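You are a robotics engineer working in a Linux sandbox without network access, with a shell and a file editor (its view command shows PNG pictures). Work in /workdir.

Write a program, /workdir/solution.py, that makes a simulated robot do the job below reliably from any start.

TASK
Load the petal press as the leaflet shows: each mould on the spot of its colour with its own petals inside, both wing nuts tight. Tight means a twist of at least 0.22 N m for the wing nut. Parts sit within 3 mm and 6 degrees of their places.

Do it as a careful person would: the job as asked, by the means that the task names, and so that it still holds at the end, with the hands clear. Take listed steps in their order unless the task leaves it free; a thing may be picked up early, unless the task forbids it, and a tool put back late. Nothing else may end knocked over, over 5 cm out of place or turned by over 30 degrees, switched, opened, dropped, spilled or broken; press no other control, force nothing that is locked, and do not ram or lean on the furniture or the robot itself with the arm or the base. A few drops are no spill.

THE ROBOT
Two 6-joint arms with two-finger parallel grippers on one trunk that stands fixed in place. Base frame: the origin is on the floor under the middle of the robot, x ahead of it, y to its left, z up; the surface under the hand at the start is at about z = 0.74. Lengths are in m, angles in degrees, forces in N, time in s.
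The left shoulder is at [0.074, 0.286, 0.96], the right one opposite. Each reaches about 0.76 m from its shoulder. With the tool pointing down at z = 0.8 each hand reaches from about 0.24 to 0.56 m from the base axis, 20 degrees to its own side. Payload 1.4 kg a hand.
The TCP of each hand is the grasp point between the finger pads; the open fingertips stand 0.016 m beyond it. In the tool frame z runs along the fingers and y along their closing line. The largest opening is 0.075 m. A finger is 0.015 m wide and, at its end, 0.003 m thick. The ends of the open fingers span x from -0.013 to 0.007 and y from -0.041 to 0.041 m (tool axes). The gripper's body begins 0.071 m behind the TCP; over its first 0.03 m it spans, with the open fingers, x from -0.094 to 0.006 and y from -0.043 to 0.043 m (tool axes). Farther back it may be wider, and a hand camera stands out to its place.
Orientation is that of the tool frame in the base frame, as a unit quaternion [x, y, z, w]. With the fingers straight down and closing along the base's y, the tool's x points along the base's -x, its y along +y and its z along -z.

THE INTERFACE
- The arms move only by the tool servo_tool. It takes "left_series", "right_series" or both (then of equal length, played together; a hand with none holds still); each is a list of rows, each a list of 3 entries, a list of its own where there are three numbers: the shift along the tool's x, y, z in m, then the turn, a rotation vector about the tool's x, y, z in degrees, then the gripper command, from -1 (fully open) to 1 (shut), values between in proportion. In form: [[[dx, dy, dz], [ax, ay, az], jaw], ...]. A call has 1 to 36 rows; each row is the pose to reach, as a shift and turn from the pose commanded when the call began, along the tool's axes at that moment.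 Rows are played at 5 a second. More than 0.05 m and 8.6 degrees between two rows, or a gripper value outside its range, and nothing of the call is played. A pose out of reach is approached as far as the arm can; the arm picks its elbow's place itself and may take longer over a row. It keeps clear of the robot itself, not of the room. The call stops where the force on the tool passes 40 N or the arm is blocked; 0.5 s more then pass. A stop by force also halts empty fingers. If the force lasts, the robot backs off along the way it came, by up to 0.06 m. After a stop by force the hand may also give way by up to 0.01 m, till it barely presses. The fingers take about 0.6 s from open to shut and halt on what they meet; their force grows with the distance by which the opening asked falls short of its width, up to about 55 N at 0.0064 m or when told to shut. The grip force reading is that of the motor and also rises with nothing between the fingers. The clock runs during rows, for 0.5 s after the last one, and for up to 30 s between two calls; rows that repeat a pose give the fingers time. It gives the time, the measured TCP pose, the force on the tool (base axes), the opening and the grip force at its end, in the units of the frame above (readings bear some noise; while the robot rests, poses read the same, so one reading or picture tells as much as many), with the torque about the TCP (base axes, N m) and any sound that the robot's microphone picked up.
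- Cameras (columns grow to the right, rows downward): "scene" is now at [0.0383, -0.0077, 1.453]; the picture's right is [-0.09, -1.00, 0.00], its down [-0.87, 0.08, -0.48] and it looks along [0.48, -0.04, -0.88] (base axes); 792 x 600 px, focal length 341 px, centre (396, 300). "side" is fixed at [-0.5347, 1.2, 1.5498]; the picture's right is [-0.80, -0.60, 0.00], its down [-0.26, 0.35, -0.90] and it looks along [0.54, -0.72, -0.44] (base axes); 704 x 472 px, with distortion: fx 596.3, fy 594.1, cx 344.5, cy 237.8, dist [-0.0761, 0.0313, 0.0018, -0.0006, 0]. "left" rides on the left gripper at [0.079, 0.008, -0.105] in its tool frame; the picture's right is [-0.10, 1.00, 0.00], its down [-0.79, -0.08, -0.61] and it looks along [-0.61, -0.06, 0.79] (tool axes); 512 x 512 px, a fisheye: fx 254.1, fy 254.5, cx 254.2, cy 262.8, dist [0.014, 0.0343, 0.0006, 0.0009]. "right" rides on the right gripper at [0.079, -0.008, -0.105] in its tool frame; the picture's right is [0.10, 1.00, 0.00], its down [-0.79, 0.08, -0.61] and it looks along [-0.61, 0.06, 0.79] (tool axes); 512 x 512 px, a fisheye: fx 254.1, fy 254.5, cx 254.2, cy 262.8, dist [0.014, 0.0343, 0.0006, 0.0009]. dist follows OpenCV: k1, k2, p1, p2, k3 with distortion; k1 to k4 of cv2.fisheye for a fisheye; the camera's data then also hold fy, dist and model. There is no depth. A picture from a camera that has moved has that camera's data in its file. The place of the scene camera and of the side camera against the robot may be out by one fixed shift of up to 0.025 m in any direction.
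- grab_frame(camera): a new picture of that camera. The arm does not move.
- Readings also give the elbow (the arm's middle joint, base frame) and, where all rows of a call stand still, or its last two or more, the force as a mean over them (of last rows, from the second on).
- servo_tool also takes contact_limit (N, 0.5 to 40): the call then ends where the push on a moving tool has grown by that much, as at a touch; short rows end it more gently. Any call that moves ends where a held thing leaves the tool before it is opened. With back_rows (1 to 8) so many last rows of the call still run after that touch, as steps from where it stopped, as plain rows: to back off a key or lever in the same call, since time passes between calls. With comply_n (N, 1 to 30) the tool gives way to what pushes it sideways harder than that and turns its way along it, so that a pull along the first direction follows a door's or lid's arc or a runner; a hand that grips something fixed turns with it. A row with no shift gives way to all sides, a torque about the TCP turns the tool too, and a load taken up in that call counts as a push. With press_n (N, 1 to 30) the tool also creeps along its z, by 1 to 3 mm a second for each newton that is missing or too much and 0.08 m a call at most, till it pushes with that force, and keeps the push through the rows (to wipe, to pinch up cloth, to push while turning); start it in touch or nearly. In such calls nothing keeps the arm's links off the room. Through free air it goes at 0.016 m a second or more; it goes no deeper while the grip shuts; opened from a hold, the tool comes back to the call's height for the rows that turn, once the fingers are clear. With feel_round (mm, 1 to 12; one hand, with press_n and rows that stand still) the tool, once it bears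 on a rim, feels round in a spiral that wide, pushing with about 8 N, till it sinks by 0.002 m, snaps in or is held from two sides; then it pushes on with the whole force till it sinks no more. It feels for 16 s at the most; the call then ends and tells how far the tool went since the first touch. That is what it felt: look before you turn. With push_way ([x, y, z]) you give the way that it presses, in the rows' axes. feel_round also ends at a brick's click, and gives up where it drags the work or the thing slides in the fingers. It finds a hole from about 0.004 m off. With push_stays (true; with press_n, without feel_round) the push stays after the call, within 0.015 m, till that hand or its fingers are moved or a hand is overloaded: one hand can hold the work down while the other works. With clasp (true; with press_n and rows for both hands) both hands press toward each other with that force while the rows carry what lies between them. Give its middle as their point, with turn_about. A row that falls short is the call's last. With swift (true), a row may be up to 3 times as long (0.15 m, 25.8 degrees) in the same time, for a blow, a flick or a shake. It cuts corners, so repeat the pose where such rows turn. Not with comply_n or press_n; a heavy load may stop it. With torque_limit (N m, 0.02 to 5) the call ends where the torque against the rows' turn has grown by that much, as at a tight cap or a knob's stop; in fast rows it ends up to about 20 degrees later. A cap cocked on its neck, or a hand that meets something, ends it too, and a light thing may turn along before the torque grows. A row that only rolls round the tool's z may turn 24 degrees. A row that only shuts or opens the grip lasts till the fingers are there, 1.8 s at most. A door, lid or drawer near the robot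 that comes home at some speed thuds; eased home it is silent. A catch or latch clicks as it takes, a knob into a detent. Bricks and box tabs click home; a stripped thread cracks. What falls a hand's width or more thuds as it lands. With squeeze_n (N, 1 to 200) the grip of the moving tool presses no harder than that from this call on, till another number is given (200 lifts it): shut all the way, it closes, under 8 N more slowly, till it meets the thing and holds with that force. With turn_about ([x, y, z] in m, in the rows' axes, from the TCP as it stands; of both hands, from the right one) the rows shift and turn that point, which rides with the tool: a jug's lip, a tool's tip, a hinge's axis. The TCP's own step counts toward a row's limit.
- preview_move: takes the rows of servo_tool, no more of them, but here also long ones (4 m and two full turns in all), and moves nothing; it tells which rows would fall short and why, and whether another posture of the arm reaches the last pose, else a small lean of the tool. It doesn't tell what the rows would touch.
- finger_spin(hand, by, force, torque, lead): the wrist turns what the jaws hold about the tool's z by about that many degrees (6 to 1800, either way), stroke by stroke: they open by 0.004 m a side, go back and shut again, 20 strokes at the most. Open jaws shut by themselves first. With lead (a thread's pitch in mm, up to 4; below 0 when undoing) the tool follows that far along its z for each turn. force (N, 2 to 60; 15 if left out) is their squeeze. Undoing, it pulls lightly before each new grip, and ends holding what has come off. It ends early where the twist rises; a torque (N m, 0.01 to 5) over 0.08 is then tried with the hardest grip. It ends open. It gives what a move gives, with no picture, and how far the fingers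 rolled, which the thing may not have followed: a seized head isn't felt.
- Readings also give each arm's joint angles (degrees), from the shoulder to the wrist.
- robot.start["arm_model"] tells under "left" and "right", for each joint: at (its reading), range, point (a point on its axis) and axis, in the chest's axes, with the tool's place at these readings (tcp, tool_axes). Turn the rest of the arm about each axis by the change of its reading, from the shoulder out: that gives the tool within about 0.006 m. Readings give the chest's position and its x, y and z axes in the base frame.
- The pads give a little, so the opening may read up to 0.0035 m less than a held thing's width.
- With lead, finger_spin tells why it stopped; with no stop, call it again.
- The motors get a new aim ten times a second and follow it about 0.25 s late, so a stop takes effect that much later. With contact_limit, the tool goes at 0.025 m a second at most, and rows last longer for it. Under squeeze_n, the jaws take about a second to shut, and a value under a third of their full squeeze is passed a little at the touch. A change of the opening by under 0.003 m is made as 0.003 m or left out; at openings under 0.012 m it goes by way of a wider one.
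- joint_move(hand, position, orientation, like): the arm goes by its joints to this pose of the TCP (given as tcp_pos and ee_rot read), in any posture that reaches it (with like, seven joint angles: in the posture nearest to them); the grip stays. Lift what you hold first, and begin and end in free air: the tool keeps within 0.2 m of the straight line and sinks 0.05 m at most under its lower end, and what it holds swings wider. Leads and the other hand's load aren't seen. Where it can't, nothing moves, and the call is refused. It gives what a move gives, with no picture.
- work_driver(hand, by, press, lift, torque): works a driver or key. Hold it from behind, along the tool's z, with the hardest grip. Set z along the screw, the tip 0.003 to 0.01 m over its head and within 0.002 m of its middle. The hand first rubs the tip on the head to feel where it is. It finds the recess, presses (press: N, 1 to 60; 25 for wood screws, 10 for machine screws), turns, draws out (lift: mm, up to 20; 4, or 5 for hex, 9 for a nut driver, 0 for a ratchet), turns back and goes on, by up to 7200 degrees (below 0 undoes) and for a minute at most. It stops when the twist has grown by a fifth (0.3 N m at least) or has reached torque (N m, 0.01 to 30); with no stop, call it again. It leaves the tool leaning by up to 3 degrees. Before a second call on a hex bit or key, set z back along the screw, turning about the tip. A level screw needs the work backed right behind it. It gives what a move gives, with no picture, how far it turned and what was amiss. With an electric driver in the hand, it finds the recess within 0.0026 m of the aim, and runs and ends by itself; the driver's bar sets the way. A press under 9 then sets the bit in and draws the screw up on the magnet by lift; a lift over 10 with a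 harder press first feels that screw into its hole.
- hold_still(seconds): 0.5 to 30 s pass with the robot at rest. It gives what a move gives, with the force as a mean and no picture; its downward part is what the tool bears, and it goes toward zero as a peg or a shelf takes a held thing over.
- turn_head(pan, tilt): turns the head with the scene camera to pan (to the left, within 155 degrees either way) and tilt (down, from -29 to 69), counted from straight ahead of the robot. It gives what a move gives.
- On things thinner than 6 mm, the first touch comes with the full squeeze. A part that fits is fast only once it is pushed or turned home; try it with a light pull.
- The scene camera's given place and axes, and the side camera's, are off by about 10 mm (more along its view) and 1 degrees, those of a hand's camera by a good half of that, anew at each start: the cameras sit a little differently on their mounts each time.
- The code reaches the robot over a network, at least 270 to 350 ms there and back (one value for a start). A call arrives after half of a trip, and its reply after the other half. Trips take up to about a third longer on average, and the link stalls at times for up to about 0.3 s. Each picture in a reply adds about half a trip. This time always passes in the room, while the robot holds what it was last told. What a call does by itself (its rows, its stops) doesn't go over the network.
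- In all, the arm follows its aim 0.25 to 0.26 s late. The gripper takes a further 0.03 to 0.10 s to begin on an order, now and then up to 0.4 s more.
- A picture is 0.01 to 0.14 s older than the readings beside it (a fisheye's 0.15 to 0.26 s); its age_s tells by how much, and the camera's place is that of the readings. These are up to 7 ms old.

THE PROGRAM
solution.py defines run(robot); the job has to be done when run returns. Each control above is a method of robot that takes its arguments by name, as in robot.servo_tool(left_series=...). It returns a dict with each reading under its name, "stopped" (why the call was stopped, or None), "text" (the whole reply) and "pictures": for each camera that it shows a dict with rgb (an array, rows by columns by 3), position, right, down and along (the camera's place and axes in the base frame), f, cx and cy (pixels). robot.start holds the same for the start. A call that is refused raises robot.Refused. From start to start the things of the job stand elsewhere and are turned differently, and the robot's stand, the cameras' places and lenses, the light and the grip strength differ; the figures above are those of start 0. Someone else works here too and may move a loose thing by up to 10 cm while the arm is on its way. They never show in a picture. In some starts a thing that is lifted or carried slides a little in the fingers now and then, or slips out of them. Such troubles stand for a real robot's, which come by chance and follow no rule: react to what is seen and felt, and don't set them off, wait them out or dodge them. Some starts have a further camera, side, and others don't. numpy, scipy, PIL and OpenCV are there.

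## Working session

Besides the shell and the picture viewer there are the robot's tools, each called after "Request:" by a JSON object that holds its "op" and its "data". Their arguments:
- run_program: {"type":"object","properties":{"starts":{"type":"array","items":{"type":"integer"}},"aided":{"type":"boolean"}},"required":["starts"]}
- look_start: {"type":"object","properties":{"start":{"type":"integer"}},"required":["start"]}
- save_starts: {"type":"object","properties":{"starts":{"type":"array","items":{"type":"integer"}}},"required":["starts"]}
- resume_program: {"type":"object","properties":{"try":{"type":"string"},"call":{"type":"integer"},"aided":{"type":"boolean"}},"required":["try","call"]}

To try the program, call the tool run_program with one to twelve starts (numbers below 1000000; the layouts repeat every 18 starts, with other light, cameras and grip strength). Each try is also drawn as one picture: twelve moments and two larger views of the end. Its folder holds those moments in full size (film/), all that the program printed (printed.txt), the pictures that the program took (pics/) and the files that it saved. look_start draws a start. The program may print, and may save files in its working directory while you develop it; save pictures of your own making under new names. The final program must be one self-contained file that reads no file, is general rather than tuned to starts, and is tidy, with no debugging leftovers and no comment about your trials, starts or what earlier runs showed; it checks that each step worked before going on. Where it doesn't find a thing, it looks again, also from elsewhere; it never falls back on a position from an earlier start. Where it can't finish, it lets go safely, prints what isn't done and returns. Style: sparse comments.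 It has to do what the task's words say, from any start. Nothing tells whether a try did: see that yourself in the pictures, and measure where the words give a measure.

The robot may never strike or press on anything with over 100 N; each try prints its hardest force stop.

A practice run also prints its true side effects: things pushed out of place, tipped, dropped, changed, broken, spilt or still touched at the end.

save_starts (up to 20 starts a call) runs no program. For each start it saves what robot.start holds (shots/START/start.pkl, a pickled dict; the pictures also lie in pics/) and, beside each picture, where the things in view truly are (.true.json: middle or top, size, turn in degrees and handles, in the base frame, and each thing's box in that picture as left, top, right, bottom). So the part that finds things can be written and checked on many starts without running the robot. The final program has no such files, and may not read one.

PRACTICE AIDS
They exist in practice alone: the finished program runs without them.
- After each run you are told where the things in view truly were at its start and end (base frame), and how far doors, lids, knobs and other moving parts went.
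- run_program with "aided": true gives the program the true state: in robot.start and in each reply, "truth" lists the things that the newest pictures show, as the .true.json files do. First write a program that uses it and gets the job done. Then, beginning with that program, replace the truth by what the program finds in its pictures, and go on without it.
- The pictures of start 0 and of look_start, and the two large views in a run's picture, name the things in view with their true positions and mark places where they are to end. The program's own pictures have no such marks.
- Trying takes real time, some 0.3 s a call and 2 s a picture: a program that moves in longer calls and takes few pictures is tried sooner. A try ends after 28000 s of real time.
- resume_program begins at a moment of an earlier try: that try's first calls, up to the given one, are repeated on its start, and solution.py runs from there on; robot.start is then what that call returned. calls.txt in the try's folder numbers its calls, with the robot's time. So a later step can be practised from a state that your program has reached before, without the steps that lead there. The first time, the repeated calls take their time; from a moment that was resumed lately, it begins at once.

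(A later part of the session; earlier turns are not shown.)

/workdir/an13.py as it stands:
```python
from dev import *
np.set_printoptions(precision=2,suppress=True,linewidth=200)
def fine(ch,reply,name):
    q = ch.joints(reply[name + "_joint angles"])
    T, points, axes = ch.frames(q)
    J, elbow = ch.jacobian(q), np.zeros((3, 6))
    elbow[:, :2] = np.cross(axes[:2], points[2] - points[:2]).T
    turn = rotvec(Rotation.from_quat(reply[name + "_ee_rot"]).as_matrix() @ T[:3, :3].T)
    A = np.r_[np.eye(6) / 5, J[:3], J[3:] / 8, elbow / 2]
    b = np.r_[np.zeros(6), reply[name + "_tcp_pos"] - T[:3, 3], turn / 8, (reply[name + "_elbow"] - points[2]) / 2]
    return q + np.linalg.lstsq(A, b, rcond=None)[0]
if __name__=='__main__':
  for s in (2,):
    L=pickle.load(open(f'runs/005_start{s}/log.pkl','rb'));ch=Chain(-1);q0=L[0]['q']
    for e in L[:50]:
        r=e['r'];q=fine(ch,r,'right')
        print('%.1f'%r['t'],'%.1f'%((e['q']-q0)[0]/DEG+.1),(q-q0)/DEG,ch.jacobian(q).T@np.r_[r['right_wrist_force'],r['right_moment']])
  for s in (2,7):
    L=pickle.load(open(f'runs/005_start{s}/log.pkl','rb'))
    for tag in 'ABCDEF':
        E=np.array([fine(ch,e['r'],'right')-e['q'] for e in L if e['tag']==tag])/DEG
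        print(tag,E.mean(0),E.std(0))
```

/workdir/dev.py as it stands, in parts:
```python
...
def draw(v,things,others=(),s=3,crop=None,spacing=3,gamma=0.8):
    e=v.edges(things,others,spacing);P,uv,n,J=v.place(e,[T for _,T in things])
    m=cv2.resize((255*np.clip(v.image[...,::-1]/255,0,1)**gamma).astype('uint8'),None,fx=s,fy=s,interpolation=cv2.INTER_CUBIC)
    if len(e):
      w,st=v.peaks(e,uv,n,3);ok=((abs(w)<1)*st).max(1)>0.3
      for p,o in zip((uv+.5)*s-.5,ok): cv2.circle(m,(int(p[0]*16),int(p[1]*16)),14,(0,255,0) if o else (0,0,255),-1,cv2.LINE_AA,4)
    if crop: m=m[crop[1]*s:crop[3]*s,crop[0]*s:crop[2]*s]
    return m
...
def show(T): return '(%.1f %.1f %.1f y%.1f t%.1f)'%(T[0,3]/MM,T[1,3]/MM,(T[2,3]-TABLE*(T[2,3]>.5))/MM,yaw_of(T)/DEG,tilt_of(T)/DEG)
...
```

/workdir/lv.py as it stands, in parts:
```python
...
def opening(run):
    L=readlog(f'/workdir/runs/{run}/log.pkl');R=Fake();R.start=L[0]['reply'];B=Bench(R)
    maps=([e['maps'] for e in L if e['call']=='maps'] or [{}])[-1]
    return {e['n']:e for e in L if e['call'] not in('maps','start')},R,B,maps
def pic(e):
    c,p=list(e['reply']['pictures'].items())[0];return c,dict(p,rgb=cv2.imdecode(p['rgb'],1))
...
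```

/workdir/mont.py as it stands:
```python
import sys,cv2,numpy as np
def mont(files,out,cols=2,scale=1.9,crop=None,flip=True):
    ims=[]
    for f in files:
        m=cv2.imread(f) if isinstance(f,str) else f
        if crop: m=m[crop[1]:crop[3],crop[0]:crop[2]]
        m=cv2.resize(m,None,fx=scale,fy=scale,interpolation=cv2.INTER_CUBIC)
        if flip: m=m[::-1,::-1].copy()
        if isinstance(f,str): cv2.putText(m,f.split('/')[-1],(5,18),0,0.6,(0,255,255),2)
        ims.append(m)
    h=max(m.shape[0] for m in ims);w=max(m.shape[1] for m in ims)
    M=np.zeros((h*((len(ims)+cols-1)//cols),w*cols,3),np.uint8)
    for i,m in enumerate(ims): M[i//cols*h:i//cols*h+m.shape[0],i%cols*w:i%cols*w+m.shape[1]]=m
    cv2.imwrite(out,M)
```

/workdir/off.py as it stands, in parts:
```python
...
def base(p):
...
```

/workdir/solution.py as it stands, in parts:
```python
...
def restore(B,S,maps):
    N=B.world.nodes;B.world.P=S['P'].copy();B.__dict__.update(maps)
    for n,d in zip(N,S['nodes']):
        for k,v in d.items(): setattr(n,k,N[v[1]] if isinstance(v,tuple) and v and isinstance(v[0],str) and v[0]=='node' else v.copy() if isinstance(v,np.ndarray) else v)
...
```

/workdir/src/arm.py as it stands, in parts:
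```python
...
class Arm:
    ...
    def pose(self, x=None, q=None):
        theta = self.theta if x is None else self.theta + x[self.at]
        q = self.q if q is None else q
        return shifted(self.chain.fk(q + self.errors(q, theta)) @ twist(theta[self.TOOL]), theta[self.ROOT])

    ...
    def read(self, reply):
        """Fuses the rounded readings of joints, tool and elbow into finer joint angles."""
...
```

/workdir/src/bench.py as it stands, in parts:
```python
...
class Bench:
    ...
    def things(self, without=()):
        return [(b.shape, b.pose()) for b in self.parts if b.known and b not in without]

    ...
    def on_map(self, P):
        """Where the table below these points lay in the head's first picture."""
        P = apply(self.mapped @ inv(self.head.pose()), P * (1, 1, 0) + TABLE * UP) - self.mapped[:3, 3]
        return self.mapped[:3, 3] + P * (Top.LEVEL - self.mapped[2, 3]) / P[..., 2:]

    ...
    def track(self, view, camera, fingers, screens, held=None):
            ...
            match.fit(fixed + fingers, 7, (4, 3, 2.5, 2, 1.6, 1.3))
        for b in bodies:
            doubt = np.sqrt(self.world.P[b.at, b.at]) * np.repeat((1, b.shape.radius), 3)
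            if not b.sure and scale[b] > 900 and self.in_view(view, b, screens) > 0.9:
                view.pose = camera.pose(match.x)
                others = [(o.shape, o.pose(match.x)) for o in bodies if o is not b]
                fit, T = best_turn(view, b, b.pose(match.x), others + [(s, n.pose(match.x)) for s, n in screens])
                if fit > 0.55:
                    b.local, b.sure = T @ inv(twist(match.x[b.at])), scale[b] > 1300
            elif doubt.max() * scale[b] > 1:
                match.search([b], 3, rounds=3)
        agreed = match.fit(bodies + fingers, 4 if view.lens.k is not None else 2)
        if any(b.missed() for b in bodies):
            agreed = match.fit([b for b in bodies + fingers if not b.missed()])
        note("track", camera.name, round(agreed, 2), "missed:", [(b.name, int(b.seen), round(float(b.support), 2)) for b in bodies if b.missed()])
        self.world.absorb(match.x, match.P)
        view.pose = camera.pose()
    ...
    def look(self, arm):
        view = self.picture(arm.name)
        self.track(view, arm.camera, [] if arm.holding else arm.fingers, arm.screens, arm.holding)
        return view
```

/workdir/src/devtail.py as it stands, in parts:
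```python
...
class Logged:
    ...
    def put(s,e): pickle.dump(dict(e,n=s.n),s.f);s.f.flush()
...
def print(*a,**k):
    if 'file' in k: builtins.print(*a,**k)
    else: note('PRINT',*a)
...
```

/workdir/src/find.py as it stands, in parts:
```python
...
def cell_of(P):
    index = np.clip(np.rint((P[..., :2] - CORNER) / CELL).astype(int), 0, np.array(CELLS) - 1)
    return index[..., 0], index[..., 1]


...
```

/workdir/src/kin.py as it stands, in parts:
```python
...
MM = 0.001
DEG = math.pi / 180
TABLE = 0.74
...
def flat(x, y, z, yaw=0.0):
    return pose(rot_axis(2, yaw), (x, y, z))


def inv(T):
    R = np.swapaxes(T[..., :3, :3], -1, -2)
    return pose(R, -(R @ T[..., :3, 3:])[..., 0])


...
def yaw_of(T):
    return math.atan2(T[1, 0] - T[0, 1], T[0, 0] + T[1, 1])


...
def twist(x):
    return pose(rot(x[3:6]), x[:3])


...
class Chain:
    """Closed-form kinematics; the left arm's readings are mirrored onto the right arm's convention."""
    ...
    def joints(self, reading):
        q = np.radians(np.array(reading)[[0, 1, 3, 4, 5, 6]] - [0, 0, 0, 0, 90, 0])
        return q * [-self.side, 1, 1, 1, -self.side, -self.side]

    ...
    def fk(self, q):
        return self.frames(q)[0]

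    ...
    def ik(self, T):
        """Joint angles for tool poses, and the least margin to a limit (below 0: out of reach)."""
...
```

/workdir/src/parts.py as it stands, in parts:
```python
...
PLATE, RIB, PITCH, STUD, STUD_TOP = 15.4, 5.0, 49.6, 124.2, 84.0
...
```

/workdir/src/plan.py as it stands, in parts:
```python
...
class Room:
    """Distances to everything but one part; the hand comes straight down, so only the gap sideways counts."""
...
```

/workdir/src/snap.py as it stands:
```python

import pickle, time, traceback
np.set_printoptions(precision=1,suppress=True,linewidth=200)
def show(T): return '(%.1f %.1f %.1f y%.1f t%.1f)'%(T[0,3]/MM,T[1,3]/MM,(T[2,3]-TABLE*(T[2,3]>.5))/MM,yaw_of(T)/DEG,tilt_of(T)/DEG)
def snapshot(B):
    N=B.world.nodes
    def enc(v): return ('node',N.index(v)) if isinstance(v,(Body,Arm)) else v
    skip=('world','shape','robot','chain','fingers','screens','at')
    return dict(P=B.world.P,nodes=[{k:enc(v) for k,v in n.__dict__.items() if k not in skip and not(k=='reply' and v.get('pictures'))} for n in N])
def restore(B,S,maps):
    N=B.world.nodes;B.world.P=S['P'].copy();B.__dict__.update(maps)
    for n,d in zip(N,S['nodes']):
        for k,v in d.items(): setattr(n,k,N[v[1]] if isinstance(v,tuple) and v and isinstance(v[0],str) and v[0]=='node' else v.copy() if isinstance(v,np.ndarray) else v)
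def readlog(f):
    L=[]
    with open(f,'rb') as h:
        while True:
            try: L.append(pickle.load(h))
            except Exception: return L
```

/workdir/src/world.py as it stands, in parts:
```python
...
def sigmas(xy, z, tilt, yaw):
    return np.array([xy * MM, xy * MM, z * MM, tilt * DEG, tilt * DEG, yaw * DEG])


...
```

View /workdir/a.png

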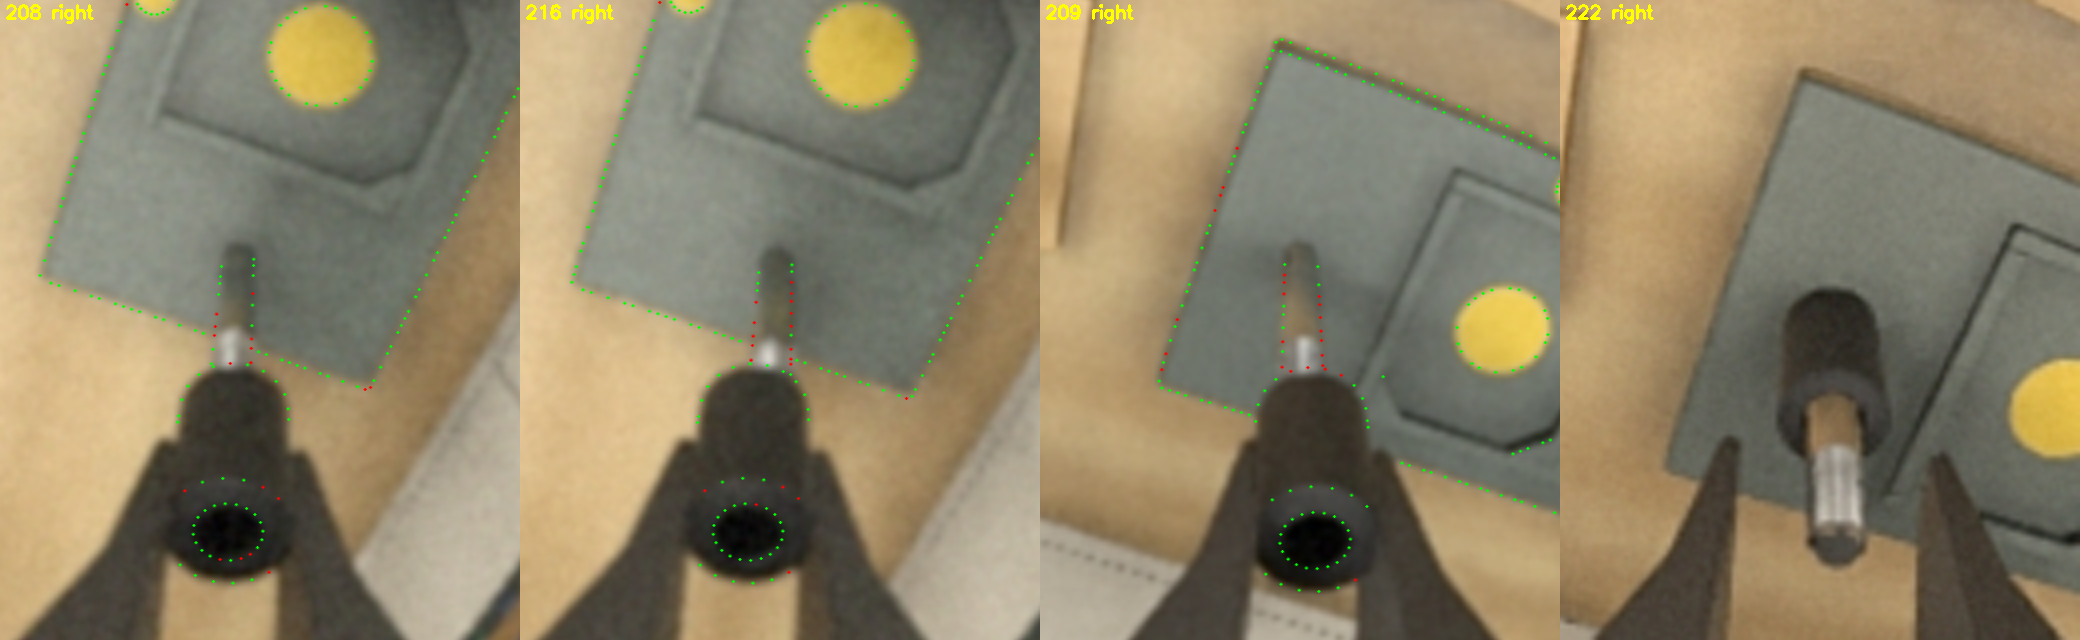

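```bash
cd /workdir && python - <<'E'
p='/workdir/src/bench.py';s=open(p).read()
s=s.replace("b.local, b.sure = T @ inv(twist(match.x[b.at])), scale[b] > 1300","b.local = b.local @ twist(match.x[b.at]) @ inv(b.pose(match.x)) @ T @ inv(twist(match.x[b.at]))\n                    b.sure = scale[b] > 1300")
open(p,'w').write(s)
E
grep -h "TEXT" runs/007_start*/notes.txt runs/008_start[0356]/notes.txt | cut -c1-330; cat > an17.py <<'E'
from lv import *
L,R,B,maps=opening('007_start9')
for n,e in L.items():
    t=e['reply']['text']
    if 'leant' in t or 'out of reach' in t:
        for k in(n-2,n-1,n):
            r=L[k]['reply']
            if 'left_tcp_pos' in r: print(k,L[k]['call'],Chain(1).joints(r['left_joint angles'])/DEG,r['left_tcp_pos'],r['left_elbow'])
        print()
print(L[30]['reply']['text'] if L[30]['call']=='servo_tool' else L[31]['reply']['text'])
E
python an17.py | cut -c1-220
```

```text
113 t299 TEXT servo_tool ['the left forearm leant on something, up to 4 N']
246 t637 TEXT servo_tool ["left hand out of reach, approached as far as the arm can: row 26 (row 26: the arm would meet the robot's body; short by 0.004 m and 0.0 degrees)"]
290 t771 TEXT servo_tool ['the left forearm leant on something, up to 4 N']
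294 t786 TEXT servo_tool ['the left forearm leant on something, up to 5 N']
298 t801 TEXT servo_tool ['the left forearm leant on something, up to 4 N']
45 t126 TEXT servo_tool ['stopped in row 7 (right hand): the held thing left the tool; the commanded pose is now the measured one']
111 servo_tool [  6.2  44.5  93.4  45.6   7.4 113.6] [0.472, 0.3633, 0.7618] [0.2641, 0.3219, 1.1479]
112 servo_tool [  6.3  41.9  92.2  49.9   7.2 113.4] [0.47, 0.3641, 0.7846] [0.255, 0.3209, 1.1573]
113 servo_tool [-45.   63.2  49.9  61.2  -6.  -45.9] [0.4028, -0.0623, 0.7937] [0.2408, 0.1188, 1.079]

245 servo_tool [ 74.9  -4.7 110.2  75.    0.4   0.4] [0.1142, 0.4972, 0.9759] [0.06, 0.2979, 1.2229]
246 servo_tool [-64.4  30.1 104.2  47.1   1.   24.9] [0.2143, 0.0151, 0.8205] [0.126, 0.162, 1.1881]

288 servo_tool [ 70.6  -4.3 106.5  77.   -2.1  -2.9] [0.1269, 0.5009, 0.9894] [0.06, 0.3, 1.2228]
290 servo_tool [ -15.2   38.3   93.6   45.8    9.2 -106.1] [0.4544, 0.1215, 0.8175] [0.2369, 0.252, 1.167]

292 servo_tool [ 71.1  -4.1 106.3  76.9  -1.8  -3.7] [0.1267, 0.5025, 0.9893] [0.06, 0.3008, 1.223]
294 servo_tool [ -15.5   38.1   93.4   45.7    9.6 -105.9] [0.4553, 0.1183, 0.82] [0.2359, 0.2511, 1.1679]

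296 servo_tool [ 70.7  -4.2 106.1  77.2  -2.1  -3.8] [0.1275, 0.5017, 0.9902] [0.0599, 0.301, 1.223]
298 servo_tool [ -15.4   38.6   93.5   45.9    9.8 -106.3] [0.4534, 0.1187, 0.8164] [0.2382, 0.2509, 1.1661]

t: 94.8
left_tcp_pos: [0.4028, 0.0858, 0.7834]
left_ee_rot: [0.702, 0.712, -0.007, -0.004]
left_wrist_force: [5.7, -4.5, -2.3]
left_moment: [0.13, 0.04, 0.06]
left_width: 0.0536
left_grip_force: 30.0
left_joint angles: [36.6, 46.0, 0.0, 86.1, 48.4, 89.2, -52.6]
left_elbow: [0.2279, 0.1751, 1.1431]
right_tcp_pos: [0.1133, -0.5005, 0.9772]
right_ee_rot: [0.606, 0.795, -0.003, 0.002]
right_wrist_force: [-0.1, -0.6, -0.6]
right_moment: [-0.08, 0.02, 0.03]
right_width: 0.04
right_grip_force: 0.0
right_joint angles: [-74.9, -4.8, 0.0, 109.8, 74.6, 90.2, -0.4]
right_elbow: [0.0591, -0.2978, 1.2228]
left joints allow a turn about the tool's z of: [60.0, -180.0]
chest position: [-0.0001, 0.0001, 0.9601]
chest axes: [[1.0, 0.0, 0.0], [0.0, 1.0, 0.0], [0.0, 0.0, 1.0]]
head pan, tilt: [0.1, 58.1]
```

```bash
cd /workdir && cat > an18.py <<'E'
from lv import *
L,R,B,maps=opening('007_start9')
for n in(113,290):
    restore(B,pickle.loads(L[n]['state']),maps);a=B.arms[0];T0=a.chain.fk(a.goal);room=Room(B,a.holding)
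    Ts=np.array([a.pose(q=a.chain.ik(T0@twist(np.r_[r[0],np.radians(r[1])]))[0]) for r in L[n]['args']['left_series']])
    P=room.POINTS@np.swapaxes(Ts[:,:3,:3],1,2)+Ts[:,None,:3,3];g=B.from_tall[cell_of(B.on_map(P))]+.3*(P[...,2]-TABLE)-room.RADII
    print(n,(g.min(1)/MM).round(),room.POINTS[g.min(0).argmin()]/MM,show(Ts[g.min(1).argmin()]),B.wall,show(B.base.pose()))
E
python an18.py; python lv.py 007_start9 291 289 c=0,0,792,512 s=1 f=a1.png; python -c "
from mont import mont
import glob
f=sorted(glob.glob('runs/006_start8/pics/*side.png'))[-1];print(f)
import cv2,numpy as np
a=cv2.imread('a1.png');b=cv2.imread(f);c=cv2.imread('shots/9/pics/000_scene.png')
mont([a,np.hstack([cv2.resize(b,None,fx=600/b.shape[0],fy=600/b.shape[0]),c])],'a.png',1,1,flip=False)"
```

```text
113 [72. 79. 87. 94. 65. 42. 33. 29. 24. 20. 18. 18. 19. 21. 28. 32. 39. 49. 56. 49. 42. 35. 23. 33. 23. 32. 24. 31. 24. 31. 25. 30. 29.] [-86.  38. -78.] (441.9 167.4 144.7 y-100.1 t178.8) 0.6060000000000001 (407.6 13.6 0.0 y-89.4 t0.2)
290 [248. 226. 210. 203. 208. 220. 241. 231. 201. 182. 168. 163. 164. 170. 133.  96.  59.  51.  45.  39.  33.  22.  29.  22.  29.  22.  28.  23.  28.  24.  27.  26.] [-68.8 -38.  -78. ] (454.5 122.6 79.8 y85.0 t168.4) 0.6060000000000001 (407.9 13.4 0.0 y-89.3 t0.2)
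runs/006_start8/pics/014_side.png
```

View /workdir/a.png

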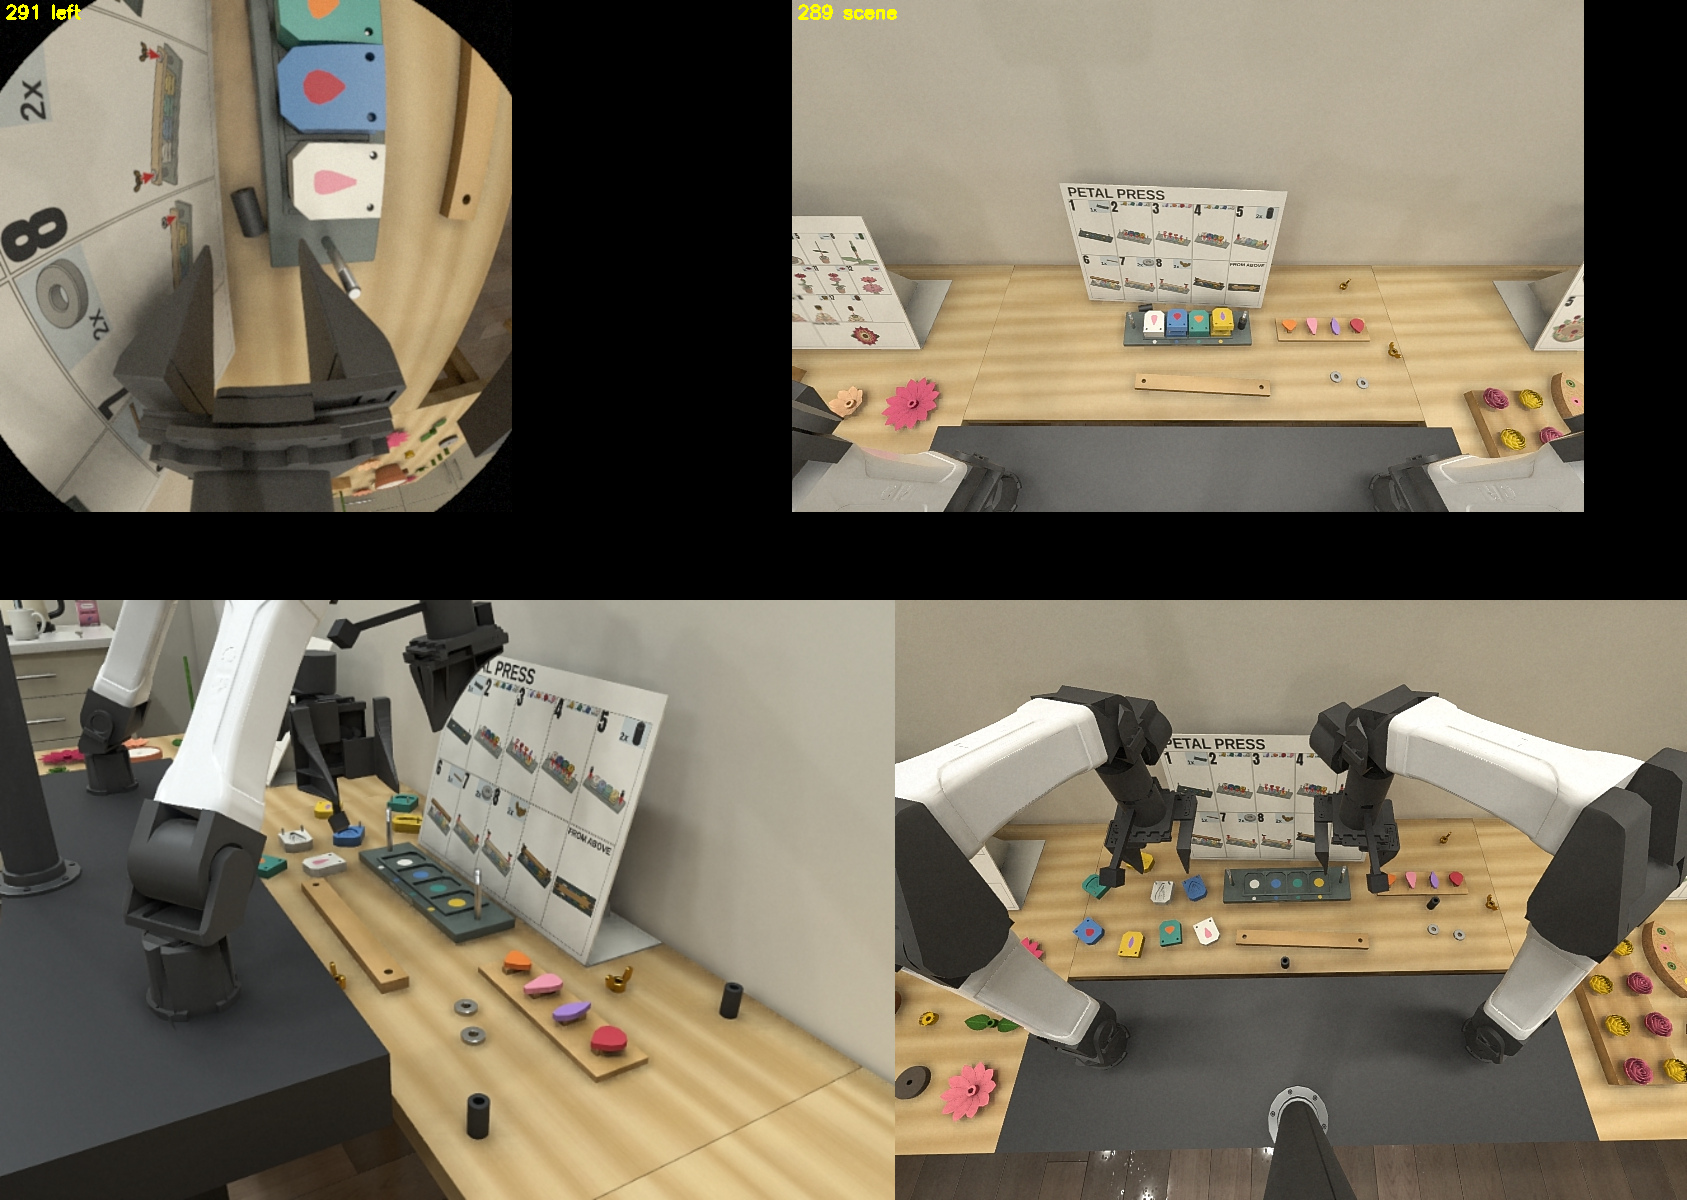

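```bash
cd /workdir && cat > an19.py <<'E'
from lv import *
from an13 import fine
L,R,B,maps=opening('007_start9')
for n in range(244,292):
    e=L[n]
    if e['call']=='servo_tool' and 'left_series' in e['args']:
        restore(B,pickle.loads(L[n+1]['state']),maps);a=B.arms[0];print(n,len(e['args']['left_series']),(a.q-a.goal)/DEG)
dev.note=lambda *a:None
ims=[]
for run,ns in(('008_start4',(53,55,58,61)),('008_start6',(47,49,52,55))):
    L,R,B,maps=opening(run)
    for n in ns:
        restore(B,pickle.loads(L[n]['state']),maps);a=B.arms[1];b=B.nuts[0];R.pic=pic(L[n])[1]
        b.put(B.base.pose()@flat(STUD*MM,0,.075,yaw_of(b.local)),sigmas(.1,2,.1,10),B.base);b.sure=False
        v=B.look(a);print(run,n,show(b.local),b.support);ims.append(draw(v,B.things(),[],5,(205,140,305,250)))
mont(ims,'a.png',4,1,flip=False)
E
python an19.py
```

```text
246 36 [ 0.27  0.57 -1.61  2.82  0.96  0.44]
248 16 [ 0.43  0.97 -1.09  1.95  1.38  0.74]
250 11 [ 0.55  1.19 -1.04  1.87  1.46  0.8 ]
252 1 [ 0.48  0.94 -1.26  2.19  1.42  0.77]
253 5 [ 0.33  2.03 -0.66  1.63  1.19  0.9 ]
254 30 [-0.1   3.35 -3.39  2.67 -0.24  0.28]
256 11 [-0.35  3.07 -3.4   3.13 -0.25  0.27]
258 11 [-0.41  3.23 -3.46  3.   -0.18  0.24]
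260 11 [-0.23  3.36 -3.63  3.21 -0.44  0.28]
262 11 [-0.3   3.4  -3.76  3.02 -0.46  0.31]
264 18 [-0.39  2.45 -3.47  2.98  0.    0.1 ]
265 35 [-0.29  2.31 -3.7   3.38  0.02  0.12]
267 35 [-0.18  2.14 -3.53  3.17  0.24  0.03]
269 18 [ 0.54 -4.71 -6.21 11.26  2.12  0.84]
270 35 [ 0.48 -4.81 -6.29 11.32  2.03  0.64]
272 35 [ 0.49 -5.09 -6.31 11.56  2.13  0.78]
275 4 [-0.14  3.44 -2.07  2.85 -0.08  0.39]
276 5 [-0.3   3.59 -2.6   2.39 -0.62  0.01]
278 20 [-3.71  0.42 -3.32  1.97 -1.87 -3.12]
280 36 [-0.18  3.57 -3.56  3.24  0.48  0.57]
281 3 [-0.19  2.69 -2.99  2.74 -0.02  0.17]
283 26 [-3.91  0.89 -3.39  1.61 -1.83 -2.49]
285 36 [-0.06  3.23 -3.04  2.64  0.53  0.71]
286 3 [-0.24  2.38 -2.53  2.32 -0.03  0.2 ]
288 26 [-4.43  0.67 -3.5   2.01 -2.08 -2.9 ]
290 32 [-0.28  2.17 -2.7   2.81 -0.58  0.26]
008_start4 53 (123.5 1.0 74.5 y135.7 t0.0) 0.7698882314266929
008_start4 55 (124.2 0.4 74.9 y135.3 t0.0) 0.9051236463552611
008_start4 58 (124.5 0.0 76.0 y136.4 t0.0) 0.7717327025428742
008_start4 61 (124.2 0.4 74.6 y136.4 t0.0) 0.8173352435530086
008_start6 47 (124.2 -0.0 75.4 y91.4 t0.0) 0.8267616382599848
008_start6 49 (124.2 0.4 74.3 y91.2 t0.0) 0.9001842751842752
008_start6 52 (124.2 -0.0 75.4 y83.3 t0.0) 0.7406015037593986
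008_start6 55 (124.6 -0.4 74.6 y-141.3 t0.0) 0.8427672955974843
```

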